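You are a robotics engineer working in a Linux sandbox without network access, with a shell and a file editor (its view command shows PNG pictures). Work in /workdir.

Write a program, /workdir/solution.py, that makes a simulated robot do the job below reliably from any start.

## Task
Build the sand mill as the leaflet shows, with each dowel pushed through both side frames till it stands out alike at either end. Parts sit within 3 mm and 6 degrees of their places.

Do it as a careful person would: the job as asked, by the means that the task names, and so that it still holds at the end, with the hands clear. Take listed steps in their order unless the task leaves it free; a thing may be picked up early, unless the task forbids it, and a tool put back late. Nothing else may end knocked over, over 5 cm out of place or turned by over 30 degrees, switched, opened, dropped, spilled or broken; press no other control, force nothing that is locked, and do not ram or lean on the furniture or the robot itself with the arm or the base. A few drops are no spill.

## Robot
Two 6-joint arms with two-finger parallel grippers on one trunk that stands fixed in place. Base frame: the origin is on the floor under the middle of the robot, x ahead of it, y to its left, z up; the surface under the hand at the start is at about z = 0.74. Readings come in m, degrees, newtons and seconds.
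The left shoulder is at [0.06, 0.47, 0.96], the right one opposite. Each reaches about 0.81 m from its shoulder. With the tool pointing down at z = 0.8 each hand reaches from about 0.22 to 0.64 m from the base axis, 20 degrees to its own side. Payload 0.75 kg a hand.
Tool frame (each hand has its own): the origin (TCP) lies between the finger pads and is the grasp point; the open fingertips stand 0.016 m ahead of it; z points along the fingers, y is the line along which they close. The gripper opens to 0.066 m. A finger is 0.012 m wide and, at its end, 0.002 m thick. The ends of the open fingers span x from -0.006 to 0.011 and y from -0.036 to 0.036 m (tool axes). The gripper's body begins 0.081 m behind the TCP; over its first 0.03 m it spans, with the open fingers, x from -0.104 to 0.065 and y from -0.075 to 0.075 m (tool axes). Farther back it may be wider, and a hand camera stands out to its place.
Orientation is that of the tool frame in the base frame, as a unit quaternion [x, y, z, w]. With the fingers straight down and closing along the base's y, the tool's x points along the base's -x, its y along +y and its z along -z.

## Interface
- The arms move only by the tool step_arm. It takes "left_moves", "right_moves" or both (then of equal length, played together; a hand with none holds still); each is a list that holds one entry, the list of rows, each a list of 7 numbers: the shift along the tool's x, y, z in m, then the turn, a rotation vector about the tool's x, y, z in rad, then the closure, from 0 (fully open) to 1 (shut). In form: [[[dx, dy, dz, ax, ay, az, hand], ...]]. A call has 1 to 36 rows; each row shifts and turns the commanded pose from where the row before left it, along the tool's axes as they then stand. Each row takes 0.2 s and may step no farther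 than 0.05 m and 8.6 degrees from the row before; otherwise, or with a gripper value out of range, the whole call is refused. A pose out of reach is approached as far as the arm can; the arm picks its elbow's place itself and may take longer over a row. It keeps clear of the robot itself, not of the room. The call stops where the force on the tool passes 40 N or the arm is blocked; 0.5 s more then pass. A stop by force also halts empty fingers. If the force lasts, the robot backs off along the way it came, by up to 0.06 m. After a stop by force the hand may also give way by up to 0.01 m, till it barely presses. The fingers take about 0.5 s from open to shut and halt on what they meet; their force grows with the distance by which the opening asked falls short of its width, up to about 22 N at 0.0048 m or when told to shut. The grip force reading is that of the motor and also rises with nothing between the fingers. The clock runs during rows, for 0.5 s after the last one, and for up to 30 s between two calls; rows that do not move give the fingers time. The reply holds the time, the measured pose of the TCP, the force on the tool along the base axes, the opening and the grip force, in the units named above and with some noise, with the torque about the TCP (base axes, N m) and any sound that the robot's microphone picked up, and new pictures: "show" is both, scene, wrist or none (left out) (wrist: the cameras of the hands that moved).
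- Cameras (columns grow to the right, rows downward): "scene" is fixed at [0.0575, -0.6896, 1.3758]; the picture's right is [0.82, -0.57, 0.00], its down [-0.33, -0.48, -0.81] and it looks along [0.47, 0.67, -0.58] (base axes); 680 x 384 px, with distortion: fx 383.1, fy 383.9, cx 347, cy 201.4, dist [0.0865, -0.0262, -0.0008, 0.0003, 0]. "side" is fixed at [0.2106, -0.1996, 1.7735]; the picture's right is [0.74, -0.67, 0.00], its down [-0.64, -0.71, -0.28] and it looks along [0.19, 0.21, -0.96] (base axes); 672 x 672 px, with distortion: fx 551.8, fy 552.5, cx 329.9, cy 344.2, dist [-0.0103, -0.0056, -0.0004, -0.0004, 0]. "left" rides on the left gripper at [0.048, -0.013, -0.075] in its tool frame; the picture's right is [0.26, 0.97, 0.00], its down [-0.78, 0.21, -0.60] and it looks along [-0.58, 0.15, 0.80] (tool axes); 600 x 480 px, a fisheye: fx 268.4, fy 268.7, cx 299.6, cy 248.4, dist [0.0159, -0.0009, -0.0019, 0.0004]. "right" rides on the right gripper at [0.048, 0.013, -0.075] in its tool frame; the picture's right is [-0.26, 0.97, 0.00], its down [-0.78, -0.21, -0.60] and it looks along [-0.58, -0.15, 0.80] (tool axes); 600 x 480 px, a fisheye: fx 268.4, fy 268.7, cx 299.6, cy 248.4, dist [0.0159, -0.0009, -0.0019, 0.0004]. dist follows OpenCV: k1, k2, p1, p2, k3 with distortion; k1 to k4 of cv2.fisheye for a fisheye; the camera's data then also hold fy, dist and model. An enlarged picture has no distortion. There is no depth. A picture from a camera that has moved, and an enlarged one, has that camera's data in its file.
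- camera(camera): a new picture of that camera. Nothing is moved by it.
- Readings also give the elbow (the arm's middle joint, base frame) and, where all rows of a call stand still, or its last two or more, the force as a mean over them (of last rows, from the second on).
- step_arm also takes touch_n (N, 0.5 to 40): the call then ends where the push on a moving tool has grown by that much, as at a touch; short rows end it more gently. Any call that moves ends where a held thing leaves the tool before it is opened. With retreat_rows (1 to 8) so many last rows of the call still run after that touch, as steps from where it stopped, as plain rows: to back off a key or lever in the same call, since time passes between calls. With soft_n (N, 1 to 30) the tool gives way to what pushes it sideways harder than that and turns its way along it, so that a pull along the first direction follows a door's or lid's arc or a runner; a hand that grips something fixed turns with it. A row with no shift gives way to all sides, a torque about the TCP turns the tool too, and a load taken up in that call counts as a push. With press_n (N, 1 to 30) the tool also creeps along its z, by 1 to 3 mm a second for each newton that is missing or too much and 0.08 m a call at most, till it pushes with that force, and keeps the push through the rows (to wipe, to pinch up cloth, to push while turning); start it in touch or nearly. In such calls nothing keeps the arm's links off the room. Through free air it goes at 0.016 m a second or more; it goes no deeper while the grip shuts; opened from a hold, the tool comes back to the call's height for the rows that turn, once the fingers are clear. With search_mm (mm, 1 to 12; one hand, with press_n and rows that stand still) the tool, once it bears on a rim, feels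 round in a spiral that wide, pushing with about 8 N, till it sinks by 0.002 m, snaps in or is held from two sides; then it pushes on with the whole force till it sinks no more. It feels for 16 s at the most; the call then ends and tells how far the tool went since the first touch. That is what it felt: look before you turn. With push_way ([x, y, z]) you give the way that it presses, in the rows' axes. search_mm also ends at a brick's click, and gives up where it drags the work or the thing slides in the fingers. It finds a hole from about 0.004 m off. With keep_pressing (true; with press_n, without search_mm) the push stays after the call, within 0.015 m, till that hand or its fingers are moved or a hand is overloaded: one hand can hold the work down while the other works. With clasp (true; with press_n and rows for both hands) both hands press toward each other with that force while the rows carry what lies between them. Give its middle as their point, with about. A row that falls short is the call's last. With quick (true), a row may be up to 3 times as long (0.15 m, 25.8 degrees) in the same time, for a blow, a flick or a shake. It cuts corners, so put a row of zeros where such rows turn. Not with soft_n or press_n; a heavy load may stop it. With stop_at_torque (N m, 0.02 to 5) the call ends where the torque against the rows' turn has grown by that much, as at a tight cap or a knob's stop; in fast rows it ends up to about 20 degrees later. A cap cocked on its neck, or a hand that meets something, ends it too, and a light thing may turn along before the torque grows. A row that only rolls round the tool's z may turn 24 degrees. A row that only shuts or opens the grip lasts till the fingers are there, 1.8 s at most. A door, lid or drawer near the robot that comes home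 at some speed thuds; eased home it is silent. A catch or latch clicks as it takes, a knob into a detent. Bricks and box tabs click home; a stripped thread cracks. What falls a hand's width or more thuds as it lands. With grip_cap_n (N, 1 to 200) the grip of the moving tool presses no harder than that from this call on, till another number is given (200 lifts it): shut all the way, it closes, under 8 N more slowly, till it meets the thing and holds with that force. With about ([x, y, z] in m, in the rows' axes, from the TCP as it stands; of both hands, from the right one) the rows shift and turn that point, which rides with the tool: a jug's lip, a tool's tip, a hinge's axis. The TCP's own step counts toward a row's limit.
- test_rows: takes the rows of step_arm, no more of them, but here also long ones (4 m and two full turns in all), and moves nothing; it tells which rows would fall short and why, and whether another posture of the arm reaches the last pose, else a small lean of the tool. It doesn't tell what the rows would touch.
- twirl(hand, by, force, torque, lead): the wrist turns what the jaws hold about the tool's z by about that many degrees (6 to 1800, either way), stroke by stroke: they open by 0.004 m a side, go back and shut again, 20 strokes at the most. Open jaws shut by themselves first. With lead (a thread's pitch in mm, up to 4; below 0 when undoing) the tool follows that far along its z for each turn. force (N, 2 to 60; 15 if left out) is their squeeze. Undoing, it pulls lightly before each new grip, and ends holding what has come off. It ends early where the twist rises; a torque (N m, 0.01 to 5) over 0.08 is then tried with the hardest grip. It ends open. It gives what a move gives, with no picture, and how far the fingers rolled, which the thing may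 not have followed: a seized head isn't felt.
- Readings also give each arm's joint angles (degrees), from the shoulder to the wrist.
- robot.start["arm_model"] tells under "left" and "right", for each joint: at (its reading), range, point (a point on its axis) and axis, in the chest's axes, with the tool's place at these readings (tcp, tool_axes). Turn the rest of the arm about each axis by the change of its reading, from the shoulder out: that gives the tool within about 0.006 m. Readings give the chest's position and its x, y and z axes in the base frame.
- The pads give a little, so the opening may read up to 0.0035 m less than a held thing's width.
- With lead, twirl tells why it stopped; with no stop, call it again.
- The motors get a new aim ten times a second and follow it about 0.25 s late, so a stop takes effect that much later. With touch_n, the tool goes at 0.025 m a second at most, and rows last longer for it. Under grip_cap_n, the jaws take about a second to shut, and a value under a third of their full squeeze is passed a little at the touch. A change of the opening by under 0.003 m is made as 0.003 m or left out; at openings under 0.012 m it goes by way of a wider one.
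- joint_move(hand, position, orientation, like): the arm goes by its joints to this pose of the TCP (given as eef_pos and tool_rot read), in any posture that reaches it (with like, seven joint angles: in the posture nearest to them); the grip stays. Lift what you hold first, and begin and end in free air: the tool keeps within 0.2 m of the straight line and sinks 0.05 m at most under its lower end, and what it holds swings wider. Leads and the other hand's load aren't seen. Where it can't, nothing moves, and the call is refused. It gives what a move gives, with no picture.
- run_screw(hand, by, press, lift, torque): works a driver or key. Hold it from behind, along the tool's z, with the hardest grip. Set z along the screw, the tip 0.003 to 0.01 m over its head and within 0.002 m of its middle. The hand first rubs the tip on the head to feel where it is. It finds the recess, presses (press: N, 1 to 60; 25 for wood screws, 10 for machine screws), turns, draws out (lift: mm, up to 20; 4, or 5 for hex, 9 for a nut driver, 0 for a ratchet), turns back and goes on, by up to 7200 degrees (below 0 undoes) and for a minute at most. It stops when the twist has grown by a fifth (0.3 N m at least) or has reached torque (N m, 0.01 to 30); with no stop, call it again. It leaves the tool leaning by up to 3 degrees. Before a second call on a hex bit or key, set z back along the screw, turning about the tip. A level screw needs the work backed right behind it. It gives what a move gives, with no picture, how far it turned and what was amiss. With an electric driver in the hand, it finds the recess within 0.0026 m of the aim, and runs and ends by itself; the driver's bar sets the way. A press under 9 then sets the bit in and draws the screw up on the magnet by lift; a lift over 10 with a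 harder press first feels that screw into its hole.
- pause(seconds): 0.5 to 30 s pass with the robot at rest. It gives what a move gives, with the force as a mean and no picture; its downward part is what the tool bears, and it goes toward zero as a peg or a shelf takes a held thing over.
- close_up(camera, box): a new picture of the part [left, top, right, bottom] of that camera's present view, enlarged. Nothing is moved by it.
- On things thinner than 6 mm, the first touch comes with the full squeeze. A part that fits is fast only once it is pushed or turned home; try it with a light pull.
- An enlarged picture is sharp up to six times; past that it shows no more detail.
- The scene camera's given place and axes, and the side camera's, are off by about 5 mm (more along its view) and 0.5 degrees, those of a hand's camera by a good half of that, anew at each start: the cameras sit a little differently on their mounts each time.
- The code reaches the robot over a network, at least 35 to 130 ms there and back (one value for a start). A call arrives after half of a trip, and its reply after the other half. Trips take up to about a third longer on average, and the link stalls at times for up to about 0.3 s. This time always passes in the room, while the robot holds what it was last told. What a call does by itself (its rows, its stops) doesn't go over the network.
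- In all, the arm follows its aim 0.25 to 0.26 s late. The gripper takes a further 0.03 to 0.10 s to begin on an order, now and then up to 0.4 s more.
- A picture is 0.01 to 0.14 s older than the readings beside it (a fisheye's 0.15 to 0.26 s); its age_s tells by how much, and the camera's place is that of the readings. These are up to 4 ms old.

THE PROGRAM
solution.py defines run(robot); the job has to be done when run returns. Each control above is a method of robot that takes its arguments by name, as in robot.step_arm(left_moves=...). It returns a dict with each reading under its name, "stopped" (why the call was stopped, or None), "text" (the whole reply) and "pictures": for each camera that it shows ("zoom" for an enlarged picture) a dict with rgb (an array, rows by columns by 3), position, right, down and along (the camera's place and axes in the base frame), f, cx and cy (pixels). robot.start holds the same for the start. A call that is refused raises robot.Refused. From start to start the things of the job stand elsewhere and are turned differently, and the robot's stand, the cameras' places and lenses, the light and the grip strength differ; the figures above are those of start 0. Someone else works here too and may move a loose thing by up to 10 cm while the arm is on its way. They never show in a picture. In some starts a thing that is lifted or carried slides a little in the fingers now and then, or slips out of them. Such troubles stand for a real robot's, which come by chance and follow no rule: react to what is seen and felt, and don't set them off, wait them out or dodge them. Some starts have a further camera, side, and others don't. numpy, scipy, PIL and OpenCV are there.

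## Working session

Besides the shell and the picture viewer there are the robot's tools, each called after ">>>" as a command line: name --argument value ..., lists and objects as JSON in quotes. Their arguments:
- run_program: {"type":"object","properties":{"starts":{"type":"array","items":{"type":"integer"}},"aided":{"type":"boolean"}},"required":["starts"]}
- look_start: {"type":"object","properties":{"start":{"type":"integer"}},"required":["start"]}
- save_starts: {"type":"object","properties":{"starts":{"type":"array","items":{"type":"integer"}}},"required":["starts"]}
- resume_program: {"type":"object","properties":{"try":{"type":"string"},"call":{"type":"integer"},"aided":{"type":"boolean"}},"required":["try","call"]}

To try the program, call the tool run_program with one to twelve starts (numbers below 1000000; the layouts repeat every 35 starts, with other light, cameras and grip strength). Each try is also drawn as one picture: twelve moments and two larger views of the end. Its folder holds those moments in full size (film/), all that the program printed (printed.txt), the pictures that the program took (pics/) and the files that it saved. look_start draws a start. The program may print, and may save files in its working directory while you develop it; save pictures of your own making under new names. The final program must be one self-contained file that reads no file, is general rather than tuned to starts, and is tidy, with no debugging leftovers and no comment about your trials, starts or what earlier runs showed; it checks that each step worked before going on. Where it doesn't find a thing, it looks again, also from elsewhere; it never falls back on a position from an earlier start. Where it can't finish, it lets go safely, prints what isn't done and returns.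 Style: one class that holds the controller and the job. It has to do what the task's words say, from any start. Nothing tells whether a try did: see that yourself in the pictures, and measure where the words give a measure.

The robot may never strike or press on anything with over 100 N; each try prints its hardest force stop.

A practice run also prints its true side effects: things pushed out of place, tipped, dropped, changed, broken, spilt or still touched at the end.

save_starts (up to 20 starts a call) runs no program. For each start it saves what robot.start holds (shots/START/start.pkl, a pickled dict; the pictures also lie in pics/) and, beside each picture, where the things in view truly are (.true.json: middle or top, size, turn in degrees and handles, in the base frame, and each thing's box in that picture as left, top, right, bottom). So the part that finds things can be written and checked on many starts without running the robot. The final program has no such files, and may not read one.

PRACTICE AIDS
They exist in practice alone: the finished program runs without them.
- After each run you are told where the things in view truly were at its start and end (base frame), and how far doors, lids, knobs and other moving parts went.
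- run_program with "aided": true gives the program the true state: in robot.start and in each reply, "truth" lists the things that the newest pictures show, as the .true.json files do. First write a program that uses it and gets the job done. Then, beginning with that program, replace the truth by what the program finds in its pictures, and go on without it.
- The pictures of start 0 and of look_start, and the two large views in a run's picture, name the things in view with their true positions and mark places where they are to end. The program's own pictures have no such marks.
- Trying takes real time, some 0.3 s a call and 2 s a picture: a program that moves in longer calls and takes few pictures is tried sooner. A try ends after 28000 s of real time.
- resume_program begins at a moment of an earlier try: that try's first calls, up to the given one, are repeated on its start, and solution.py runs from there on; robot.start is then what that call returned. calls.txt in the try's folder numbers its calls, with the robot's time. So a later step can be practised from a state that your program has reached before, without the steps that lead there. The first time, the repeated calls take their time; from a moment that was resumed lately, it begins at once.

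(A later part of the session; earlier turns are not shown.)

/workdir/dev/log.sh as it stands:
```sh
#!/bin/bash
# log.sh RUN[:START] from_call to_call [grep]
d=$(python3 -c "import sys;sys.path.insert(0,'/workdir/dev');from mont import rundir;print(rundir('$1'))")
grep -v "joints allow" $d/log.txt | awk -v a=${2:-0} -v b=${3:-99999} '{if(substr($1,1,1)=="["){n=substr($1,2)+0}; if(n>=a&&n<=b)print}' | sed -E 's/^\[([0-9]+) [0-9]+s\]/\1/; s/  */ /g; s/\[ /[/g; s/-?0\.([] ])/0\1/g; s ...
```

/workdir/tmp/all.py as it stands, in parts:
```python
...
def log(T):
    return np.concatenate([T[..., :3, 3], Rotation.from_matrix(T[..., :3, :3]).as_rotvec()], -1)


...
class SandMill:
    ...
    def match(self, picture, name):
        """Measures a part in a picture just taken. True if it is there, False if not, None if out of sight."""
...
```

```bash
cd /workdir && W=140 dev/log.sh 053:67 0 9999 "FED|ENTERED|centred|braced|SETBACK|STATUS|TRUTH|short|lined" | cut -c1-135 | head -150
```

```text
391 FED 0 left -24.1 [-0.1 -58.2 -0.3 0.4 -0.1] [0.5 0.3 0.2] [0.3 0 ] [405.9 -63.7 -18.1]
394 FED 0 left -18.9 [-0.3 -63.3 -0.4 0.2 -0.3] [0.4 0.6 0.3] [0.1 0 ] [406. -63.6 -18. ]
397 FED 0 left -14.1 [0 -67.8 -0.1 0.2 -0.1] [0.5 0.9 0.1] [-0.4 0 ] [406.1 -63.7 -18.1]
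400 FED 0 left -10.6 [0.2 -71.6 0.2 0.2 -0.1] [0.7 0.4 0.1] [0.3 0 ] [406.1 -63.8 -18.1]
403 FED 0 left -5.2 [-0.1 -77. -1.1 0.3 -0.3] [0.9 0.5 0.2] [0.1 0 ] [405.9 -63.8 -18. ]
406 FED 0 left -0.6 [0.9 -81.6 -0.3 0.5 -0.2] [0.9 0.4 0.2] [0.1 0 ] [405.9 -63.7 -18.1]
409 centred 0.65 [-0.1 0.2 0.1] [-0.09 -0.65 0.25]
414 lined up 1.11 ((1.21), (80.56))
422 ENTERED 0.25 70.74 [0.1 0 ] [406. -64.2 -18. ]
424 centred 0.65 [0.3 0.1 0.1] [0.24 0.72 -0.36]
427 FED 0 left 20.7 [-0.2 -65.7 -0.3 0 -0.1] [0 2.1 0.1] [-0.1 0.1] [406. -64.1 -18.1]
430 FED 0 left 16.4 [-0.3 -61.4 -0.3 0.2 -0.4] [0.3 2.1 0.5] [0 0.1] [406. -64.1 -18.1]
433 FED 0 left 13.0 [-0.7 -58. -0.2 -0.2 -0.8] [0.4 2.2 0.9] [-0.1 0 ] [406.2 -64.1 -18.2]
436 FED 0 left 9.3 [-0.4 -54.3 -0.3 -0.1 -0.4] [0.4 2.1 1.1] [-0.1 0.1] [406.2 -64.2 -18.2]
439 FED 0 left 4.9 [-0.5 -49.9 -0.2 -0.2 -0.6] [0.3 2.2 1.2] [0 0.1] [406.1 -64.2 -18.1]
442 FED 0 left 1.3 [-0.5 -46.3 -0.2 -0.3 -0.6] [0.2 2.2 1.4] [0.1 0 ] [406.2 -64.1 -18.1]
445 FED 0 left -34.9 [-0.2 -48.8 -0.3 0.1 0 ] [0.3 0.7 1.5] [3.2 0 ] [406. -63.9 -18. ]
448 FED 1 left -29.8 [0 -54. 0 0 0] [0 1. 1.4] [3.4 0 ] [405.9 -63.5 -18. ]
451 FED 0 left -25.0 [-0.2 -58.8 0 -0.1 -0.2] [0 1.1 1.5] [3.5 0.1] [405.9 -63.3 -17.9]
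454 FED 0 left -20.4 [-0.3 -63.3 -0.3 -0.2 0 ] [0.4 1.1 1.5] [3.2 0.1] [406. -63.2 -18. ]
457 FED 0 left -15.5 [-0.1 -68.1 0.1 -0.3 -0.1] [0.1 1.5 1.6] [2.9 0 ] [405.9 -63.1 -18. ]
460 FED 0 left -10.5 [0.3 -73.3 0.1 -0.4 -0.5] [0.2 1.2 2. ] [3.4 0 ] [406. -63.1 -17.9]
463 FED 0 left -3.3 [-1.2 -79.3 0.4 -0.3 0.1] [0.3 2.5 2.2] [1. 0] [406.1 -63. -18. ]
466 FED 0 left 0.4 [-0.4 -83. -0.1 -0.1 0.2] [0.4 2.4 2.2] [1. 0] [406.1 -62.9 -18. ]
474 centred 0.95 [-0.2 0.1 0.1] [0.05 -0.82 -0.07]
479 lined up 0.86 ((0.73), (82.30))
487 ENTERED 1.41 70.98 [-0.3 0.1] [406. -63.4 -18. ]
491 centred 0.75 [0.2 -0.1 -0.2] [0.47 0.62 -0.7 ]
494 FED 0 left 45.2 [0.4 -64.9 -0.4 0.6 0.5] [0.6 1.4 -0.5] [0.2 0.1] [405.9 -63.2 -18. ]
497 FED 0 left 40.0 [0.3 -59.8 0 0.2 0.3] [0 1.5 -0.6] [0.1 0.1] [406.1 -63.3 -18. ]
500 FED 0 left 35.0 [0.1 -54.8 -0.5 0.5 0.4] [0 1.5 -0.6] [0 0.1] [405.9 -63.1 -18. ]
503 FED 0 left 29.8 [0.2 -49.8 -0.3 0.3 0.4] [0.2 1.8 -0.5] [-0.3 0.2] [406. -63.2 -18. ]
506 FED 0 left 24.9 [0.5 -44.7 -0.1 0.5 1. ] [0.3 1.5 -0.4] [0.2 0.2] [406. -63.3 -18. ]
509 FED 0 left 19.8 [0.1 -39.5 -0.5 0.2 0.8] [0.3 1.5 -0.4] [0.2 0.2] [405.9 -63.2 -18. ]
512 FED 0 left 14.4 [0 -34.4 -0.6 0.4 1. ] [0.4 1.8 -0.3] [-0.4 0.1] [406.2 -63.2 -18.1]
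515 FED 0 left 8.2 [-0.1 -28.2 -0.5 0.7 0.8] [0.5 1.8 -0.4] [-0.4 0.2] [406.2 -63.4 -18.1]
518 FED 0 left 3.4 [-0.1 -23.2 -0.2 0.6 1.2] [0.7 1.7 -0.3] [0.2 0.2] [406.2 -63.4 -18.1]
521 FED 0 left -0.6 [0.2 -19.2 -0.4 0.5 0.7] [0.4 2.1 -0.2] [0 0.2] [406.2 -63.6 -18.2]
524 FED 0 left -59.6 [-0.1 -22.7 -0.3 0.4 0.7] [0.7 2. -0.2] [0.2 0 ] [406.3 -63.5 -18.1]
527 FED 0 left -56.7 [0 -25.4 -0.2 0.5 1.2] [0.4 2.2 -0.3] [0.2 0.2] [406.2 -63.4 -18.1]
530 FED 0 left -53.5 [-0.1 -28.6 -0.5 0.5 1.4] [0.6 2.2 -0.3] [0.1 0.2] [406.3 -63.4 -18.1]
533 FED 0 left -50.3 [0.2 -31.9 -0.4 0.5 1.2] [0.6 2.2 -0.4] [0.3 0.3] [406.4 -63.5 -18.2]
536 FED 0 left -47.1 [0.2 -35.1 -0.3 0.5 1.1] [0.6 1.6 -1.3] [0.5 0.2] [406.4 -63.5 -18.2]
539 FED 0 left -43.7 [0.2 -38.3 -0.3 0.6 0.8] [0.4 1.8 -1.3] [-0.1 0.2] [406.6 -63.5 -18.2]
542 FED 0 left -42.5 [0.2 -40.1 -0.3 0.3 0.6] [0.3 0.9 -1.3] [1.1 0.1] [406.6 -63.2 -18.1]
545 FED 1 left -40.8 [0.1 -42.1 -0.2 0.6 0.3] [0 0.1 -1.1] [1.6 0 ] [406.8 -62.9 -18.1]
548 FED 0 left -39.0 [0 -44.7 -0.1 0.1 0.1] [0.3 0.4 -1. ] [3.3 0 ] [406.6 -63. -18.2]
551 FED 0 left -36.9 [0 -46.6 -0.3 0.5 0.1] [0.4 0.5 -1.1] [2.9 0 ] [406.7 -62.8 -18.1]
554 FED 0 left -34.7 [0 -48.8 -0.3 0.4 0.1] [0.4 0.2 -1.1] [2.9 0.1] [406.7 -62.6 -18.1]
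557 FED 0 left -32.6 [0 -50.8 -0.2 0.4 0 ] [0.1 0.2 -1.1] [2.8 0.1] [406.8 -62.5 -18.1]
560 FED 0 left -29.9 [0 -53.8 -0.3 0.5 0.1] [0.3 -0.3 -1. ] [3.4 0.1] [406.9 -62.5 -18.2]
563 FED 0 left -27.1 [0 -56.4 -0.3 0.3 0.3] [0.4 -0.2 -0.9] [2.9 0.1] [406.8 -62.4 -18.1]
566 FED 0 left -23.4 [0.2 -59.6 -0.3 0.3 0.3] [0.3 0.5 -0.7] [1.8 0 ] [406.8 -62.3 -18.2]
569 FED 0 left -18.9 [0.4 -63.3 -0.6 0.7 0.7] [0.3 1.6 -0.4] [0.3 0.1] [406.8 -62.4 -18.2]
572 FED 0 left -16.1 [0.4 -66.1 -0.9 0.7 0.7] [0.3 1.7 -0.4] [0.4 0.2] [406.8 -62.5 -18.2]
575 FED 0 left -13.6 [0.3 -68.8 -1. 0.6 0.8] [0.3 1.5 -0.2] [0.6 0 ] [406.9 -62.2 -18.2]
578 FED 0 left -9.0 [0.7 -73.1 -1.1 0.3 0.6] [0.1 1.8 -0.5] [0.1 0.2] [406.8 -62.5 -18.1]
581 FED 0 left -6.2 [-0.6 -75.9 -1.7 0.1 0.8] [-0.1 1.5 -0.7] [0.3 0.2] [406.9 -62.8 -18.2]
584 FED 0 left -2.3 [-0.2 -79.9 -1.3 0.2 1. ] [-0.2 1.3 -0.9] [0.3 0.2] [406.9 -62.7 -18.2]
590 centred 0.85 [0 -0.1 0.1] [0.6 1.18 -0.82]
595 lined up 3.66 ((3.11), (80.58))
600 lined up 1.58 ((1.61), (80.61))
605 lined up 1.22 ((1.15), (80.63))
612 ENTERED 0.49 69.87 [0.3 0.1] [406.2 -62.3 -18.1]
619 centred 0.9 [0.2 -0.1 0 ] [0.31 1.21 -0.47]
622 FED 0 left 45.9 [0.4 -65.5 -0.4 0.2 0.6] [0.2 2.2 0 ] [0.1 0 ] [406.3 -62. -18.1]
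625 FED 0 left 40.9 [0.4 -60.6 -0.5 0.2 0.7] [0.2 2. -0.2] [0.1 0.1] [406.5 -62.1 -18.1]
628 FED 0 left 35.3 [0.4 -55. -0.2 0.1 0.8] [0.1 2. -0.3] [0.1 0.2] [406.4 -62.2 -18.2]
631 FED 0 left 29.9 [0.3 -49.6 -0.4 0.1 0.6] [0.1 2. -0.3] [0 0.2] [406.3 -62.2 -18.2]
634 FED 0 left 23.8 [0.3 -43.5 0 -0.1 0.6] [0.3 1.9 -0.2] [0.1 0.2] [406.1 -62.2 -18.2]
637 FED 0 left 18.7 [0.3 -38.4 0.1 -0.1 0.9] [0.2 1.9 -0.2] [0.1 0.1] [406.2 -62.2 -18.1]
640 FED 0 left 12.3 [0.1 -32. 0 0.1 0.6] [0.1 1.9 -0.2] [0.1 0.2] [406.2 -62.3 -18.1]
643 FED 0 left 7.1 [0.2 -26.8 -0.3 -0.1 0.6] [0.3 1.9 -0.1] [0.1 0.2] [406.3 -62.3 -18.1]
646 FED 0 left 4.6 [-0.1 -23.6 -0.5 -0.4 0.8] [0.7 2.7 0.7] [-0.4 -1.7] [406.6 -62.3 -18.2]
649 FED 0 left 3.8 [-0.1 -21.5 -0.2 0.4 1. ] [0.3 4.1 0.4] [0.6 -3.4] [406.8 -63.4 -18.4]
652 FED 1 left 0.1 [0.1 -17.4 -0.3 0.4 0.3] [0.1 4.5 0.4] [1.4 -3.4] [407. -64. -18.3]
655 FED 0 left -65.7 [-0.1 -18.1 -0.1 0.2 -0.1] [0.2 2.4 0.3] [3.2 -0.2] [406.6 -63.7 -18.2]
658 FED 1 left -61.9 [-0.1 -20.4 -0.2 0.2 0.4] [0.4 0.4 0.3] [3.2 2.7] [406.4 -62.7 -17.7]
661 FED 0 left -57.9 [0 -25.7 0.1 0.2 0.8] [0 1.8 0.2] [3. -0.1] [406.5 -62.1 -17.6]
664 FED 0 left -51.4 [0.5 -31.5 -0.1 -0.8 0.3] [-0.1 2.5 0.1] [1.6 0.1] [406.5 -62. -17.5]
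667 FED 0 left -47.9 [0.3 -35.1 -0.1 -0.1 1.1] [-0.1 2.3 0.1] [1.8 0 ] [406.4 -61.8 -17.5]
670 FED 0 left -44.7 [0.4 -39. -0.1 0 1.1] [0.1 1.5 0.1] [3.1 0 ] [406.5 -61.7 -17.4]
673 FED 0 left -40.5 [0.4 -43.1 0 -0.1 0.9] [0.1 1.5 0.1] [3.2 0 ] [406.2 -61.7 -17.4]
676 FED 0 left -36.4 [0.4 -47.4 0.2 -0.3 0.9] [0.1 1.4 0.1] [3.3 0 ] [406.2 -61.4 -17.3]
679 FED 0 left -31.1 [0.5 -52.6 0.4 -0.6 0.9] [-0.1 1.5 0.1] [3.3 0 ] [406. -61.5 -17.2]
682 FED 0 left -25.3 [0.4 -58.2 0.1 -0.2 0.6] [0.1 1.5 0.1] [2.9 0 ] [405.9 -61.3 -17.1]
685 FED 0 left -21.9 [0.7 -61.7 0.2 -0.3 0.9] [0.1 1.2 0 ] [3.1 0.1] [405.8 -61.2 -17. ]
688 FED 0 left -17.1 [0.6 -66.3 0.4 -0.4 0.6] [0.1 1.2 0.1] [2.8 0.1] [405.8 -61.1 -17. ]
691 FED 0 left -13.1 [0.8 -70.6 -0.2 -0.4 0.1] [0.3 0.7 0 ] [3.3 0.1] [405.7 -60.9 -16.9]
694 FED 0 left -5.8 [-1.2 -76.5 0.4 -0.2 1.2] [0.6 1.9 0.1] [0.5 0.1] [405.6 -60.6 -16.8]
697 FED 0 left -0.5 [0 -81.7 0.1 -0.5 0.5] [0.7 1.9 0 ] [0.5 0.2] [405.7 -60.7 -16.9]
700 centred 0.7 [0.1 0 0.1] [0.28 0.39 -0.15]
705 lined up 0.16 ((0.68), (81.62))
710 ENTERED 0.54 71.36 [0 0.2] [406. -60.9 -16.8]
711 centred 0.6 [0 0 0] [0.29 -0.35 -0.32]
714 FED 0 left 47.5 [0.2 -67.4 -0.2 0 0.3] [0.2 1.1 0.2] [-0.1 0.3] [405.9 -60.9 -16.9]
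717 FED 0 left 42.8 [0.2 -62.6 -0.2 -0.1 0.3] [0.5 1.1 0.4] [0.1 0.3] [406. -61. -16.9]
720 FED 0 left 38.2 [0 -58.3 -0.6 0.3 0.2] [0.8 1.4 0.5] [-0.4 0.3] [405.8 -60.8 -16.9]
723 FED 0 left 33.8 [0.1 -53.9 -0.3 0.1 0.4] [0.6 1.6 0.5] [-0.3 0.3] [405.8 -60.8 -16.9]
726 FED 0 left 28.7 [-0.2 -48.7 -0.3 0 -0.1] [0.7 1.6 0.6] [-0.4 0.2] [405.9 -60.6 -16.8]
729 FED 0 left 24.2 [0 -44.3 -0.4 0 0.4] [0.6 1.6 0.6] [-0.4 0.2] [405.9 -60.8 -16.9]
732 FED 0 left 19.3 [0.1 -39.3 -0.3 -0.1 0.7] [0.4 1.7 0.6] [-0.3 0.3] [405.6 -60.9 -16.9]
735 FED 0 left 14.6 [0 -34.5 -0.2 0.1 0.8] [0.7 1.5 0.7] [-0.3 0.2] [405.7 -60.7 -16.8]
738 FED 0 left 9.8 [0 -29.9 -0.5 0.1 0.7] [0.5 1.6 0.7] [-0.5 0.2] [406. -60.9 -17. ]
741 FED 0 left 4.8 [-0.2 -24.5 -0.4 0.2 0.8] [0.5 1.8 0.7] [-0.5 -0.5] [406. -60.9 -17. ]
744 FED 0 left 4.0 [-0.1 -22.1 -0.3 -0.2 0.6] [0.5 3.1 0.7] [-0.4 -3.4] [406.3 -61. -16.9]
747 FED 1 left 3.1 [0 -21.1 0 -0.3 0.3] [0 3.8 0.5] [0.3 -3. ] [406.8 -63. -16.9]
750 FED 0 left 1.0 [0.1 -18.7 -0.1 0 0.2] [-0.1 4.2 0.2] [0.6 -3.2] [407.1 -63.8 -16.8]
760 braced [0.7 -0.1 0.9 0.4 0.1 0.1] lean [(0.8), (0.3)]
765 FED 0 left 12.4 [0.1 -12.4 -0.2 0.3 0.1] None [0.1 -0.2] [407.3 -63.5 -16.7]
768 FED 0 left 7.2 [0 -7.2 -0.3 0.1 0.1] None [0 -0.2] [407.4 -63.7 -16.6]
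771 FED 0 left 2.0 [0 -2. -0.2 0.1 0.2] None [0 -0.1] [407.5 -63.9 -16.6]
774 FED 0 left -1.5 [-0.1 1.5 0 0.3 0.4] None [0 -0.1] [407.5 -64. -16.6]
777 FED 1 left -0.6 [0 0.6 -0.3 0.4 0.2] None [-0.1 -0.1] [407.7 -63.9 -16.6]
777 STATUS frame 1 [-0.2 24.8 0.2] lean 0.1 frame 2 [0 -25.1 0 ] lean 0.1 yellow [23.7 3.6 54.3] tray [0 0.2 -12.4]
778 TRUTH frame [0 -25. 78.] t0 frame [1. 25. 78.] t0 wheel [25. 0 53.] dowel [25. 0 54.]
784 STATUS frame 1 [-0.2 24.8 0.2] lean 0.1 frame 2 [0 -25.1 0 ] lean 0.2 yellow [23.7 3.6 54.4] dowel 4 [23.9 -0.7 54. ] tray [0 0.2 -
785 TRUTH frame [0 -25. 78.] t0 frame [1. 25. 78.] t0 wheel [24. 0 53.] dowel [24. 0 54.]
```

```bash
cd /workdir; for s in 61 62 63 64 65 66 67 68; do echo "== $s"; grep -E "SETBACK" runs/042_start$s/log.txt | sed -E "s/'g', //g" | awk '!s[$4$5$6$7$8]++' | head -7 | cut -c1-150; done
```

```text
== 61
[39 94s] SETBACK ("the yellow didn't stay where it was put", 'yellow') ['assemble', 'place_base', 'clear_site', 'put_aside', 'move']
[473 693s] SETBACK ("the dowel 4 doesn't go through",) ['assemble', 'axle', 'push_home', 'feed']
[531 770s] SETBACK ("the dowel 4 isn't where it was", 'dowel 4') ['recover', 'settle', 'resume', 'grip']
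== 62
[30 87s] SETBACK ("the base isn't where it was", 'base') ['assemble', 'place_base', 'move', 'fetch', 'pick', 'grip']
[502 690s] SETBACK ("the dowel 1 doesn't go through",) ['assemble', 'axle', 'push_home', 'feed']
== 63
[153 277s] SETBACK ("the tray doesn't sit in its place",) ['assemble', 'seat', 'check_seat']
[328 516s] SETBACK ("the frame 1 didn't go in",) ['assemble', 'seat']
== 64
[126 210s] SETBACK ("the tray didn't go in",) ['assemble', 'seat']
[170 289s] SETBACK ("the base isn't where it was", 'base') ['assemble', 'seat']
[405 679s] SETBACK ('it found no way there; nothing moved',) ['assemble', 'axle', 'take_up', 'go', 'travel', 'follow', 'follow', 'send', 'send', 'anch
== 65
[711 1006s] SETBACK ("the deck can't be passed on",) ['assemble', 'seat', 'fetch', 'hand_over']
== 66
[277 485s] SETBACK ('the arm stopped in row 16 (right hand): the held thing left the tool; the commanded pose is now the measured one',) ['assemble', 
[937 1402s] SETBACK ("the dowel 3 doesn't go through",) ['assemble', 'axle', 'push_home', 'feed']
== 67
[380 538s] SETBACK ("the dowel 4 doesn't go through",) ['assemble', 'axle', 'push_home', 'feed']
== 68
[65 147s] SETBACK ("the base isn't where it was", 'base') ['assemble', 'seat']
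[638 992s] SETBACK ('it found no way there; nothing moved',) ['assemble', 'axle', 'take_up', 'go', 'travel', 'follow', 'follow', 'send', 'send', 'anch
```

```bash
cd /workdir && W=150 dev/log.sh 042:64 85 130 | cut -c1-150 | tail -75
```

```text
85 advance 5.3 -> 12.6 aside 2.4 [0.4, 0.9, 15.6]
86 m139 p27 l base: False 0.03/0.00 n90 s13 [-1.9 1.8 -1. 0.1 0.3 0.3]
86 m140 p27 l tray 0.91/0.83 n135 s2 [-2.1 0 -0.2 -0.1 -0.8 -0.1]
87 m141 p28 r base: False 0.02/0.01 n85 s1 [-0.6 -0.5 0.1 0 0 0.1]
87 m142 p28 r tray WIDE 0.69/0.49 n84 s8 [4.6 -1.6 1.3 5.8 -0.2 0.6]
88 line_up left 18 ['base']
88 creep right [0.4 0.07 -0.59]
90 m143 p29 r base: False 0.03/0.01 n97 s0 [0 -0.3 -0.1 0 0 0.1]
90 m144 p29 r tray 0.73/0.58 n78 s4 [-0.1 -0.7 -1.6 0.4 -0.2 0.1]
91 m145 p30 l base: False 0.03/0.00 n94 s4 [-1.3 0.8 -0.6 0.1 0.2 0.1]
91 m146 p30 l tray WIDE 0.85/0.76 n134 s7 [-4.4 0.9 -0.2 -6.3 0.4 -0.8]
91 lined up 0.61 ((5.29), (18.76))
93 m147 p31 r base: False 0.03/0.01 n135 s2 [0.1 -0.6 0 0 0 0.3]
93 m148 p31 r tray WIDE 0.83/0.64 n92 s3 [4. -2.1 0.3 0.6 0.5 0.4]
94 m149 p32 l base: False 0.02/0.01 n81 s5 [-1.4 1.4 0.1 0.1 0.1 -0.1]
94 m150 p32 l tray 0.85/0.75 n134 s22 [-2. 2.3 -1.3 0.3 0.7 -0.2]
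94 lined up 1.23 ((3.10), (20.34))
96 m151 p33 r base: False 0.04/0.01 n121 s1 [0.3 -0.7 -0.1 0 0 0 ]
96 m152 p33 r tray 0.81/0.63 n91 s1 [0.3 -0.2 0.1 0 -0.7 0.3]
97 m153 p34 l base: False 0.02/0.00 n85 s1 [-0.5 0.2 -0.2 0 0.1 0 ]
97 m154 p34 l tray 0.84/0.74 n134 s2 [-0.2 0.1 -0.4 0.1 0.6 -0.2]
97 lined up 1.34 ((1.43), (17.22))
98 advance 17.2 -> 16.6 aside 1.3 [-0.9, 0.2, 0.9]
99 advance 16.6 -> 16.3 aside 0.8 [-1.7, 1.9, 0.1]
100 advance 13.3 -> 13.9 aside 1.1 [-0.2, 0.7, 0.6]
101 advance 14.0 -> 14.5 aside 0.9 [-1.7, 2.1, -0.4]
102 advance 11.5 -> 12.6 aside 1.0 [-1.4, 0.4, 4.3]
103 advance 14.0 -> 13.9 aside 0.9 [0.7, -0.5, -1.8]
104 advance 10.9 -> 12.6 aside 1.1 [-0.2, -0.1, 2.7]
105 advance 14.0 -> 15.4 aside 1.7 [2.2, -2.0, -2.7]
106 advance 15.4 -> 15.1 aside 1.0 [2.0, -3.8, -2.2]
107 advance 12.1 -> 12.9 aside 0.4 [-1.0, 0.0, 4.5]
108 advance 7.9 -> 12.0 aside 1.1 [-2.2, 2.6, 8.9]
109 advance 5.0 -> 12.0 aside 2.7 [-2.3, 2.5, 14.3]
110 m155 p35 l base: False 0.03/0.01 n85 s5 [-1.4 1.6 -0.4 0.1 0.2 0 ]
110 m156 p35 l tray 0.86/0.78 n134 s2 [-2.1 -0.3 0.8 -0.5 -0.7 -0.2]
111 m157 p36 r base: False 0.02/0.01 n86 s1 [0.2 -0.9 0 0 0 0 ]
111 m158 p36 r tray WIDE 0.81/0.54 n74 s0 [2.5 -0.6 -1.2 -0.1 0 0.7]
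112 line_up left 18 ['base']
114 m159 p37 r base: False 0.03/0.01 n126 s0 [-0.1 -0.2 -0.1 0 0 0.2]
114 m160 p37 r tray 0.69/0.48 n93 s1 [0.2 -0.1 0 0.1 0.5 -0.3]
115 m161 p38 l base: False 0.03/0.01 n86 s2 [-0.6 1. -0.1 0 0.1 -0.2]
115 m162 p38 l tray 0.83/0.77 n134 s3 [-0.7 0.9 0.4 0.4 0.7 -0.3]
115 lined up 0.50 ((1.12), (19.99))
116 advance 15.0 -> 15.3 aside 0.8 [-1.1, 2.4, 0.5]
117 advance 12.3 -> 13.0 aside 0.7 [0.2, -0.2, -0.1]
118 advance 10.0 -> 12.4 aside 1.6 [-2.4, 3.8, 4.7]
119 advance 14.0 -> 13.3 aside 1.0 [1.8, -2.1, -1.9]
120 advance 14.0 -> 13.6 aside 0.5 [1.9, -3.1, -1.3]
121 advance 10.6 -> 12.1 aside 0.6 [-2.5, 2.1, 5.9]
122 advance 7.1 -> 11.8 aside 1.0 [-2.3, 1.6, 10.1]
123 advance 4.8 -> 11.9 aside 2.3 [-2.4, 1.7, 14.4]
124 m163 p39 l base: False 0.03/0.00 n90 s4 [-1.7 1.1 -0.4 0.1 0.1 0.3]
124 m164 p39 l tray 0.88/0.80 n134 s2 [-2.1 -0.2 0.7 -0.5 -0.8 -0.2]
125 m165 p40 r base: False 0.02/0.01 n84 s1 [0.3 -1.1 0 0 0 -0.1]
125 m166 p40 r tray WIDE 0.75/0.56 n71 s0 [2.9 0.7 -0.1 0.8 0.5 0.7]
125 creep right [0.55 -0.03 0.77]
126 SAVED 126_seat
126 SETBACK ("the tray didn't go in",) ['assemble', 'g', 'g', 'seat']
126 recover False
126 limit_grip left 200
126 -> left tcp [372.01 101.73 799.53] open 36.7 F [-0.4, -0.6, -1.9] grip 33.1
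126 limit_grip right 200
126 -> right tcp [407.95 24.49 818.51] open 66.0 F [1.8, 2.5, 0.1] grip 0.1
127 withdraw left
129 withdraw right
129 SAVED 129_recover
129 seat tray 12 ['base'] base
129 empty_hands
129 fetch tray
129 hand_over left
129 step_aside right
```

```bash
cd /workdir && W=120 dev/log.sh 042:64 40 80 "base|MOVED|seat|watch" | cut -c1-120 | tail -22; echo; W=130 dev/log.sh 042:63 120 156 | grep -v "^[0-9]* ->" | cut -c1-130 | tail -52
```

```text
44 m122 p15 l base 0.90/0.82 n220 s0 [-0.4 -0.2 -0.2 -0.1 -0.2 -0.1]
44 SAVED 44_place_base
44 seat tray 12 ['base'] base
58 watch right ['tray', 'base']
61 m128 p21 r base 0.80/0.74 n162 s5 [-2.8 2. 1.2 -0.1 -0.1 0.2]
62 line_up left 18 ['base']
64 m131 p23 r base: False 0.04/0.01 n122 s0 [0.1 0 -0.1 0 0 0 ]
65 m133 p24 l base: False 0.03/0.00 n85 s5 [-0.4 -0.3 -1. 0 0.2 0 ]
67 m135 p25 r base: False 0.04/0.01 n117 s3 [0 -0.4 0 0 0 0.1]
68 m137 p26 l base: False 0.00/0.00 n73 s1 [0.1 -0.3 -0.2 -0.1 0 0 ]

123 advance 11.0 -> 12.0 aside 0.7 [-0.7, 0.2, 1.2]
124 advance 7.0 -> 12.0 aside 1.7 [-2.9, 3.8, 10.0]
125 advance 14.0 -> 13.9 aside 1.0 [2.6, -1.3, -2.2]
126 advance 14.0 -> 13.9 aside 0.3 [-0.4, 1.2, 0.2]
127 advance 10.9 -> 12.1 aside 1.4 [-1.4, 0.9, 0.8]
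128 advance 14.0 -> 13.4 aside 0.3 [0.7, -0.9, -1.8]
129 advance 10.4 -> 11.9 aside 1.3 [-0.3, 0.6, 6.8]
130 advance 6.9 -> 11.7 aside 1.6 [-4.7, 4.0, 9.0]
130 creep right [0.42 0.17 -0.62]
131 advance 4.7 -> 11.8 aside 1.8 [-2.3, 4.7, 17.2]
132 m149 p39 l base 0.83/0.74 n87 s1 [0.4 0.1 -0.1 0 0.1 0 ]
132 m150 p39 l tray 0.87/0.77 n134 s0 [-0.2 -0.2 0.1 -0.3 0.1 -0.1]
133 m151 p40 r base 0.92/0.85 n106 s0 [0 0 0.2 0.1 0 0.1]
133 m152 p40 r tray 0.60/0.31 n102 s1 [-0.3 0.2 0.1 0 0.1 0 ]
134 line_up left 18 ['base']
136 m153 p41 r base 0.84/0.76 n149 s1 [-0.2 -0.2 0.1 0 0 0 ]
136 m154 p41 r tray 0.68/0.35 n99 s2 [0.1 0.5 -0.6 0.2 0.3 0.1]
137 m155 p42 l base 0.83/0.75 n90 s1 [-0.3 0.1 0.1 0 0.1 0 ]
137 m156 p42 l tray 0.88/0.80 n134 s1 [0.1 -0.1 0.1 -0.2 -0.5 -0.1]
137 lined up 1.07 ((1.41), (19.06))
138 advance 15.0 -> 13.4 aside 0.7 [-1.1, 0.8, 0.2]
139 advance 10.4 -> 11.4 aside 1.5 [-0.5, 1.1, 4.2]
140 advance 14.0 -> 13.5 aside 0.4 [2.7, -1.7, -2.2]
141 advance 10.5 -> 10.6 aside 0.5 [0.6, 0.3, 1.6]
142 advance 5.6 -> 5.6 aside 0.1 [0.2, -0.3, 1.6]
143 advance 0.0 -> 0.1 aside 0.2 [0.3, -0.5, 1.4]
143 press left
146 m157 p43 l base 0.79/0.66 n103 s0 [-0.1 -0.1 -0.1 0 -0.1 0.1]
146 m158 p43 l tray 0.85/0.77 n134 s0 [0 0 0 -0.1 -0.1 0 ]
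147 m159 p44 r base 0.92/0.82 n91 s0 [-0.1 0 0.2 0.1 0 0 ]
147 m160 p44 r tray 0.68/0.47 n72 s1 [-0.2 -0.1 0 -0.2 0.2 0.1]
147 let_go left base
147 creep right [0.49 0.26 -0.53]
150 m161 p45 r base 0.86/0.79 n152 s0 [0 -0.1 0.1 0 0 0 ]
150 m162 p45 r tray 0.75/0.53 n137 s22 [-0.1 -0.1 -1.5 -4.5 0.3 0.1]
151 m163 p46 rz tray 0.64/0.36 n141 s4 [0.3 -0.2 -0.3 -0.5 -0.4 -0.2]
151 check_seat tray
151 examine tray
152 m164 p47 l base 0.82/0.65 n190 s1 [-0.2 0.3 0.2 0.1 0.1 0 ]
152 m165 p47 l tray 0.92/0.65 n164 s23 [0.2 -1.4 0.4 0.2 -0.1 0 ]
153 m166 p48 r base 0.88/0.81 n146 s2 [0 -0.3 0.2 0 0 0 ]
153 m167 p48 r tray 0.74/0.50 n142 s4 [-0.3 0.4 -0.1 -0.1 0 0 ]
153 vague [('tray', (0.22))]
153 SAVED 153_seat
153 SETBACK ("the tray doesn't sit in its place",) ['assemble', 'g', 'g', 'seat', 'g', 'check_seat']
153 recover False
153 limit_grip left 200
153 limit_grip right 200
154 withdraw left
154 withdraw right
154 review
154 step_aside right
```

```bash
cd /workdir && W=130 dev/log.sh 042:63 262 330 | grep -v "^[0-9]* ->" | grep -v " base 0" | cut -c1-110 | tail -62; echo; W=130 dev/log.sh 042:65 690 760 | grep -vE "^[0-9]* (->|m[0-9])" | cut -c1-130 | head -40
```

```text
277 m243 p98 l frame 1 0.86/0.70 n113 s0 [0 0 0.2 0 0.1 -0.1]
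277 lined up 1.46 ((1.07), (18.87))
278 advance 14.0 -> 15.3 aside 1.1 [0.8, -1.4, 0.0]
279 advance 15.3 -> 15.2 aside 0.9 [1.1, -0.9, -1.8]
280 advance 12.2 -> 13.3 aside 0.4 [1.4, -0.3, 1.0]
280 creep right [-0.64 0.21 -0.35]
281 advance 10.3 -> 10.6 aside 1.1 [-0.8, 1.3, 0.1]
282 advance 13.0 -> 12.3 aside 1.5 [0.2, -1.4, -3.7]
283 advance 13.0 -> 13.4 aside 1.0 [0.4, -1.2, -2.9]
284 advance 13.4 -> 13.7 aside 1.0 [0.4, 0.0, -1.1]
285 advance 13.7 -> 13.4 aside 0.8 [1.7, -2.4, -1.3]
285 creep right [-0.58 0.4 -0.2 ]
286 advance 10.4 -> 11.6 aside 0.5 [0.5, -0.3, 0.8]
287 advance 6.6 -> 9.6 aside 1.1 [-1.9, 1.8, 8.0]
288 advance 6.6 -> 9.7 aside 1.4 [-1.8, 1.7, 8.8]
289 advance 4.7 -> 9.7 aside 1.6 [-4.1, 2.2, 10.2]
290 advance 2.7 -> 10.0 aside 2.9 [-3.6, 3.7, 11.6]
291 m245 p99 l frame 1 0.82/0.56 n121 s1 [-1.2 1.3 0.4 0.8 0.9 0 ]
292 m247 p100 r frame 1 0.88/0.81 n368 s1 [0.3 -0.2 -0.4 0 -0.3 0.1]
293 line_up left 17 ['base']
295 m249 p101 r frame 1 0.86/0.71 n382 s1 [0.2 -0.5 0.3 -0.2 -0.1 0.1]
296 m251 p102 l frame 1 0.86/0.57 n120 s0 [0 0 0 0 0 -0.1]
296 lined up 0.52 ((0.82), (17.32))
297 advance 14.0 -> 15.6 aside 1.2 [-1.4, 1.5, -0.8]
298 advance 15.6 -> 15.4 aside 1.0 [-1.8, 2.4, -0.4]
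299 advance 15.4 -> 16.1 aside 0.2 [-2.8, 2.9, -0.2]
300 advance 13.1 -> 13.6 aside 1.2 [-1.1, 1.6, 0.3]
301 advance 13.6 -> 14.1 aside 1.6 [-1.4, 2.8, -0.1]
302 advance 14.1 -> 14.5 aside 1.0 [0.0, 0.1, -0.8]
303 advance 14.5 -> 14.8 aside 1.2 [1.5, -1.9, -1.8]
304 advance 14.8 -> 14.7 aside 0.4 [0.7, -0.5, -1.3]
305 advance 11.7 -> 12.0 aside 1.0 [-0.5, -1.0, 0.2]
306 advance 9.0 -> 11.4 aside 1.8 [-1.5, 1.0, 6.9]
307 advance 6.4 -> 11.7 aside 3.3 [-2.5, 1.7, 11.7]
308 advance 4.7 -> 12.4 aside 4.9 [-2.3, 2.7, 10.6]
309 m253 p103 l frame 1 0.84/0.51 n121 s1 [-1.1 0.8 -0.1 0.5 0.9 -0.1]
310 m255 p104 r frame 1 0.86/0.81 n366 s1 [-0.3 -0.1 -0.2 0 -0.1 0.1]
311 line_up left 17 ['base']
313 m257 p105 r frame 1 0.86/0.73 n382 s0 [0 -0.2 -0.1 -0.1 0 0 ]
314 m259 p106 l frame 1 0.84/0.57 n121 s0 [0.1 0 0.1 0 0 -0.1]
314 lined up 0.92 ((0.96), (16.90))
315 advance 13.9 -> 14.1 aside 0.7 [1.2, 0.0, -0.2]
316 advance 11.1 -> 10.7 aside 1.3 [-1.6, 2.0, 0.7]
317 advance 13.0 -> 13.4 aside 1.3 [1.4, -1.7, -1.7]
318 advance 13.4 -> 13.1 aside 1.4 [2.5, -2.8, -2.2]
319 advance 13.1 -> 12.8 aside 1.3 [1.6, -1.5, -1.3]
319 creep right [-0.01 0.15 -0.69]
320 advance 13.0 -> 13.0 aside 1.2 [0.9, -2.3, -1.4]
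321 advance 13.0 -> 13.4 aside 1.1 [1.2, -1.1, -0.9]
322 advance 13.4 -> 13.5 aside 1.1 [0.4, -0.8, -1.3]
323 advance 10.5 -> 11.6 aside 1.2 [-0.7, -0.3, 0.7]
324 advance 6.6 -> 11.6 aside 2.4 [-1.4, 1.4, 8.4]
325 advance 4.6 -> 12.0 aside 4.0 [-1.9, 1.7, 11.0]
326 m261 p107 l frame 1 0.85/0.56 n122 s0 [-1.3 0.1 0.2 0.1 0.8 -0.1]
327 m263 p108 r frame 1 0.88/0.84 n366 s1 [0.1 -0.2 -0.4 0 0 0.1]
327 creep right [0.65 0.03 0.28]
328 SAVED 328_seat
328 SETBACK ("the frame 1 didn't go in",) ['assemble', 'g', 'g', 'seat']
328 recover False
328 limit_grip left 200
328 limit_grip right 200
329 withdraw left

690 nudge left 1.42 [-2.4 -0.6 0.7 0 -0.2 0.4] lean [(-0.2), (-0.1)] [-2.1, -2.3, 0.5]
693 nudge left -2.65 [-2.3 -0.3 -2.5 0.1 0.1 0.3] lean [(-0.2), (-0.1)] [-0.5, -1.4, -0.4]
696 settle
696 examine frame 1 frame 2 dowel 1 dowel 2
698 vague [('frame 1', (0.46)), ('frame 2', (0.46)), ('dowel 1', (0.2)), ('dowel 2', (0.26))]
698 STATUS frame 1 [0.1 25. 0.1] lean 0.2 frame 2 [0.2 -24.9 0.1] lean 0.0 yellow [24.4 -3.8 55. ] red [-28.4 -4.8 94.6] dowel 1 [
699 TRUTH frame [0 -25. 78.] t0 frame [-1. 25. 78.] t0 wheel [24. 2. 53.] wheel [-26. 2. 93.] dowel [24. 1. 54.] dowel [-26. 0 94.
699 SAVED 699_axle
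699 seat deck 27 ['frame 1', 'frame 2'] base
699 empty_hands
699 fetch deck
699 pick right deck 53
699 grip right deck 53
700 creep left [-0.68 0.13 -1.74]
708 trim right [1.1 1.1 -19.3 -0.4 0.2 -0.4] -> [0.6 0.6 -0.5 0 0 0 ]
709 creep left [-0.48 -0.03 -0.63]
710 check_hold right 2 3
711 hand_over right
711 SAVED 711_seat
711 SETBACK ("the deck can't be passed on",) ['assemble', 'g', 'g', 'seat', 'g', 'fetch', 'g', 'hand_over']
711 recover False
711 limit_grip left 200
711 limit_grip right 200
712 withdraw left
712 withdraw right
712 SAVED 712_recover
712 seat deck 27 ['frame 1', 'frame 2'] base
712 empty_hands
712 fetch deck
712 hand_over right
712 SAVED 712_seat
712 SETBACK ("the deck can't be passed on",) ['assemble', 'g', 'g', 'seat', 'g', 'fetch', 'g', 'hand_over']
712 recover True
712 limit_grip left 200
712 limit_grip right 200
713 withdraw left
713 withdraw right
713 empty_hands
713 put_aside deck
713 move deck
```

```bash
cd /workdir && cat > dev/seats.py <<'EOF'
import sys,glob,re,collections
R=collections.defaultdict(list)
for run in sys.argv[1:]:
  for f in sorted(glob.glob(f'runs/{run}_start*/log.txt')):
    cur=None
    for l in open(f):
        m=re.match(r'\[(\d+) \d+s\] (.*)',l)
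        if not m: continue
        t=m.group(2).strip()
        if t.startswith('seat '): cur=[t.split()[1],0,0,0]
        elif cur and t.startswith('line_up'): cur[1]+=1
        elif cur and t.startswith('advance'):
            cur[2]+=1;cur[3]=max(cur[3],abs(float(t.split(',')[-1].strip(' ]'))))
        elif cur and t.startswith('SETBACK') and cur[1]: R[cur[0]].append(f'{cur[1]}:{cur[2]}:{cur[3]:.0f}X');cur=None
        elif cur and t.startswith('settle') and cur[1]: R[cur[0]].append(f'{cur[1]}:{cur[2]}:{cur[3]:.0f}');cur=None
for k,v in R.items(): print(k,' '.join(v))
EOF
python3 dev/seats.py 040 041 042; grep -n "def tray_shape" -B32 -A50 src/b_shapes.py | cut -c1-170 | sed -n 1,100p
```

```text
tray 1:7:4 1:6:4 1:5:1 1:16:3 1:8:6 1:5:2 2:17:13 1:6:1 1:8:10 1:9:7 1:10:11 1:13:2 1:14:7 1:4:1 2:20:17X 1:6:4 3:37:16X 1:13:8 1:8:4 1:13:5 1:7:2 1:9:2
frame 1:4:8 1:5:5 1:6:4 1:6:7 1:9:4 1:4:1 1:5:6 1:4:1 1:10:5 1:7:4 1:8:8 1:7:4 1:5:5 1:13:7 1:10:2 1:5:6 1:6:2 1:11:2 1:5:1 1:12:3 1:13:2 1:7:1 1:4:6 3:28:10 1:6:3 1:9:2 1:13:4 1:9:8 1:7:3 3:36:12X 1:14:3 1:5:3 1:6:3 1:6:2 1:8:3 1:7:2 1:9:3 1:10:6 1:8:3 1:11:4 1:8:2
deck 1:8:2 1:5:8 1:5:3 1:7:2 1:9:2 1:10:3 1:11:2 1:6:3
hopper 1:5:2 1:6:2 1:3:1 1:3:1 1:6:2 1:6:1 1:3:1
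sieve 1:3:2 1:5:3 2:10:2 1:5:1 1:4:6 1:8:2 1:6:2
76-    """Bulk is what others have to keep clear of: one box or cylinder around each of these bodies."""
77-    edges = np.vstack(rows) if rows else np.zeros((0, 16))
78-    for first in (0, 3, 6, 11):
79-        edges[:, first:first + 3] = edges[:, first:first + 3] @ stand[:3, :3].T
80-    edges[:, [0, 1, 2, 9, 14]] *= MM
81-    middles, sizes, points = [], [], []
82-    for corners in bulk or solids:
83-        middle, half = (corners.max(0) + corners.min(0)) / 2, np.ptp(corners, axis=0) / 2
84-        grid = np.stack(np.meshgrid(*[np.linspace(-1, 1, 2 + int(h / 11)) for h in half]), -1).reshape(-1, 3)
85-        grid = grid[np.abs(grid).max(1) == 1]
86-        if rounded:
87-            grid[:, :2] = unit(grid[:, :2]) * np.abs(grid[:, :2]).max(1, keepdims=True)
88-        middles.append(middle)
89-        sizes.append([*half, half[0] * rounded])
90-        points.append(middle + grid * half)
91-    return {"edges": edges, "cones": cones, "turned": rounded, "stand": stand,
92-            "solids": [solid(apply(stand, s) * MM) for s in solids],
93-            "boxes": stand @ pose(np.array(middles) * MM), "sizes": np.array(sizes) * MM,
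94-            "points": apply(stand, np.vstack(points) * MM)}
95-
96-
97-def base_shape():
98-    rim = outline(-102, 102, -56, 56, 10)
99-    rows = cut_edges(rim, [(0, 1)], 18, TEAL, BROWN, gap=5) + cut_edges(rim, [(-18, -1)], 18, WOOD, BROWN, gap=10)
100-    rows += cut_edges(window(-54.6, 54.6, -19.6, 19.6), [(0, 1)], 12, TEAL, BROWN, gap=4)
101-    for x in (-74, 74):
102-        for y in (-25, 25):
103-            rows += cut_edges(window(x - 12.15, x + 12.15, y - 3.15, y + 3.15), [(0, 1)], 6, TEAL, BROWN)
104-    walls = [(-100, 100, 19.6, 55), (-100, 100, -55, -19.6), (54.6, 101, -50, 50), (-101, -54.6, -50, 50)]
105-    return shape(rows, [block(*w, -18, 0) for w in walls] + [block(-55, 55, -20, 20, -18, -12)])
106-
107-
108:def tray_shape():
109-    rim = outline(-54, 54, -19, 19)
110-    rows = cut_edges(rim, [(26.5, 1)], 26, WHITE, WHITE, width=2.5) + cut_edges(rim, [(1, -1)], 26, WHITE, WHITE, gap=6)
111-    rows += cut_edges(window(-51.4, 51.4, -16.4, 16.4), [(26.5, 1)], 24, WHITE, WHITE, width=2.5, gap=5)
112-    rows += [straight_edge((x, y, 0), (x, y, 27), (X * np.sign(x), 30, WHITE), (Y * np.sign(y), 30, WHITE))
113-             for x, y in rim[:4]]
114-    walls = [(-54, 54, 16.5, 19), (-54, 54, -19, -16.5), (51.5, 54, -19, 19), (-54, -51.5, -19, 19)]
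115-    return shape(rows, [block(*w, 0, 27) for w in walls] + [block(-54, 54, -19, 19, 0, 2.5)])
116-
117-
118-def frame_shape():
119-    paths = [[(-86, 161), (-86, 140), (-90, 140), (-90, 0), (-86, 0), (-86, -6)],
120-             [(-62, -6), (-62, 0), (62, 0), (62, -6)],
121-             [(86, -6), (86, 0), (90, 0), (90, 140), (86, 140), (86, 161)],
122-             [(62, 161), (62, 140), (58, 140), (58, 66), (-2, 66), (-2, 106), (-58, 106),
123-              (-58, 140), (-62, 140), (-62, 161)],
124-             window(-58, 58, 16, 36), window(-58, -14, 48, 76)]
125-    rows = [r for path in paths for r in cut_edges(path, [(3, 1), (-3, -1)], 6, WOOD, BROWN, gap=4)]
126-    solids = [block(-58, 58, 0, 16, -3, 3), block(-58, 58, 36, 48, -3, 3), block(-14, 58, 48, 66, -3, 3),
127-              block(-14, -2, 66, 76, -3, 3), block(-58, -2, 76, 106, -3, 3)]
128-    for x, height in HOLES.values():
129-        rows += [round_edge((x, height, 3 * s), 5.15, ((0, s), 6, WOOD), ((-1, 0), 6, BROWN), 16) for s in (1, -1)]
130-    for x in (-74, 74):
131-        solids += [block(x - 16, x + 16, 0, 140, -3, 3),
132-                   np.vstack([block(x - 12, x + 12, -6, 161, -3, 3), block(x - 9, x + 9, -11, 167, -1, 1)])]
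133-        for end, up in ((167.2, 1), (-11.5, -1)):
134-            rows += [straight_edge((x - 9, end, s), (x + 9, end, s), (unit(Z * 3 * s + Y * up), 6, WOOD),
135-                                   (Y * up, 2, WOOD)) for s in (1, -1)]
136-    return shape(rows, solids, stand=UPRIGHT)
137-
138-
139-def deck_shape():
140-    pad = outline(54, 94, -36, 36, 5)
141-    half = [(54, -27)] + pad[12:16] + pad[:12] + [(54, 27), (-54, 27)]
142-    rows = []
143-    for s in (1, -1):
144-        path = [(s * x, s * y) for x, y in half]
145-        rows += cut_edges(path, [(6, 1)], 6, BLUE, BROWN, gap=4) + cut_edges(path, [(0, -1)], 6, WOOD, BROWN, gap=8)
146-        for y in (-25, 25):
147-            rows += cut_edges(window(74 * s - 12.2, 74 * s + 12.2, y - 3.2, y + 3.2), [(6, 1)], 6, BLUE, BROWN, 7)
148-    rows.append(round_edge((-14, 0, 6), 17.2, ((0, 1), 9, BLUE), ((-1, 0), 6, BROWN), 32))
149-    pieces = [(-55, 55, 17, 27), (-55, 55, -27, -17), (-55, -29, -17, 17), (1, 55, -17, 17), (55, 93, -35, 35), (-93, -55, -35, 35)]
150-    return shape(rows, [block(*piece, 0, 6) for piece in pieces])
151-
152-
153-def turned_shape(profile, rims, material, solids, stand=np.eye(4), rows=(), bulk=None):
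154-    """A part turned about z. The profile (radius, height) runs up its outside and down its inside."""
155-    materials = np.broadcast_to(material, len(profile) - 1)
156-    faces = [((z1 - z0, r0 - r1), np.hypot(r1 - r0, z1 - z0) + 8 * (r0 != r1 and z0 != z1), m)
157-             for (r0, z0), (r1, z1), m in zip(profile, profile[1:], materials)]
158-    rows = list(rows) + [round_edge((0, 0, profile[k][1]), profile[k][0], faces[k - 1], faces[k],
```

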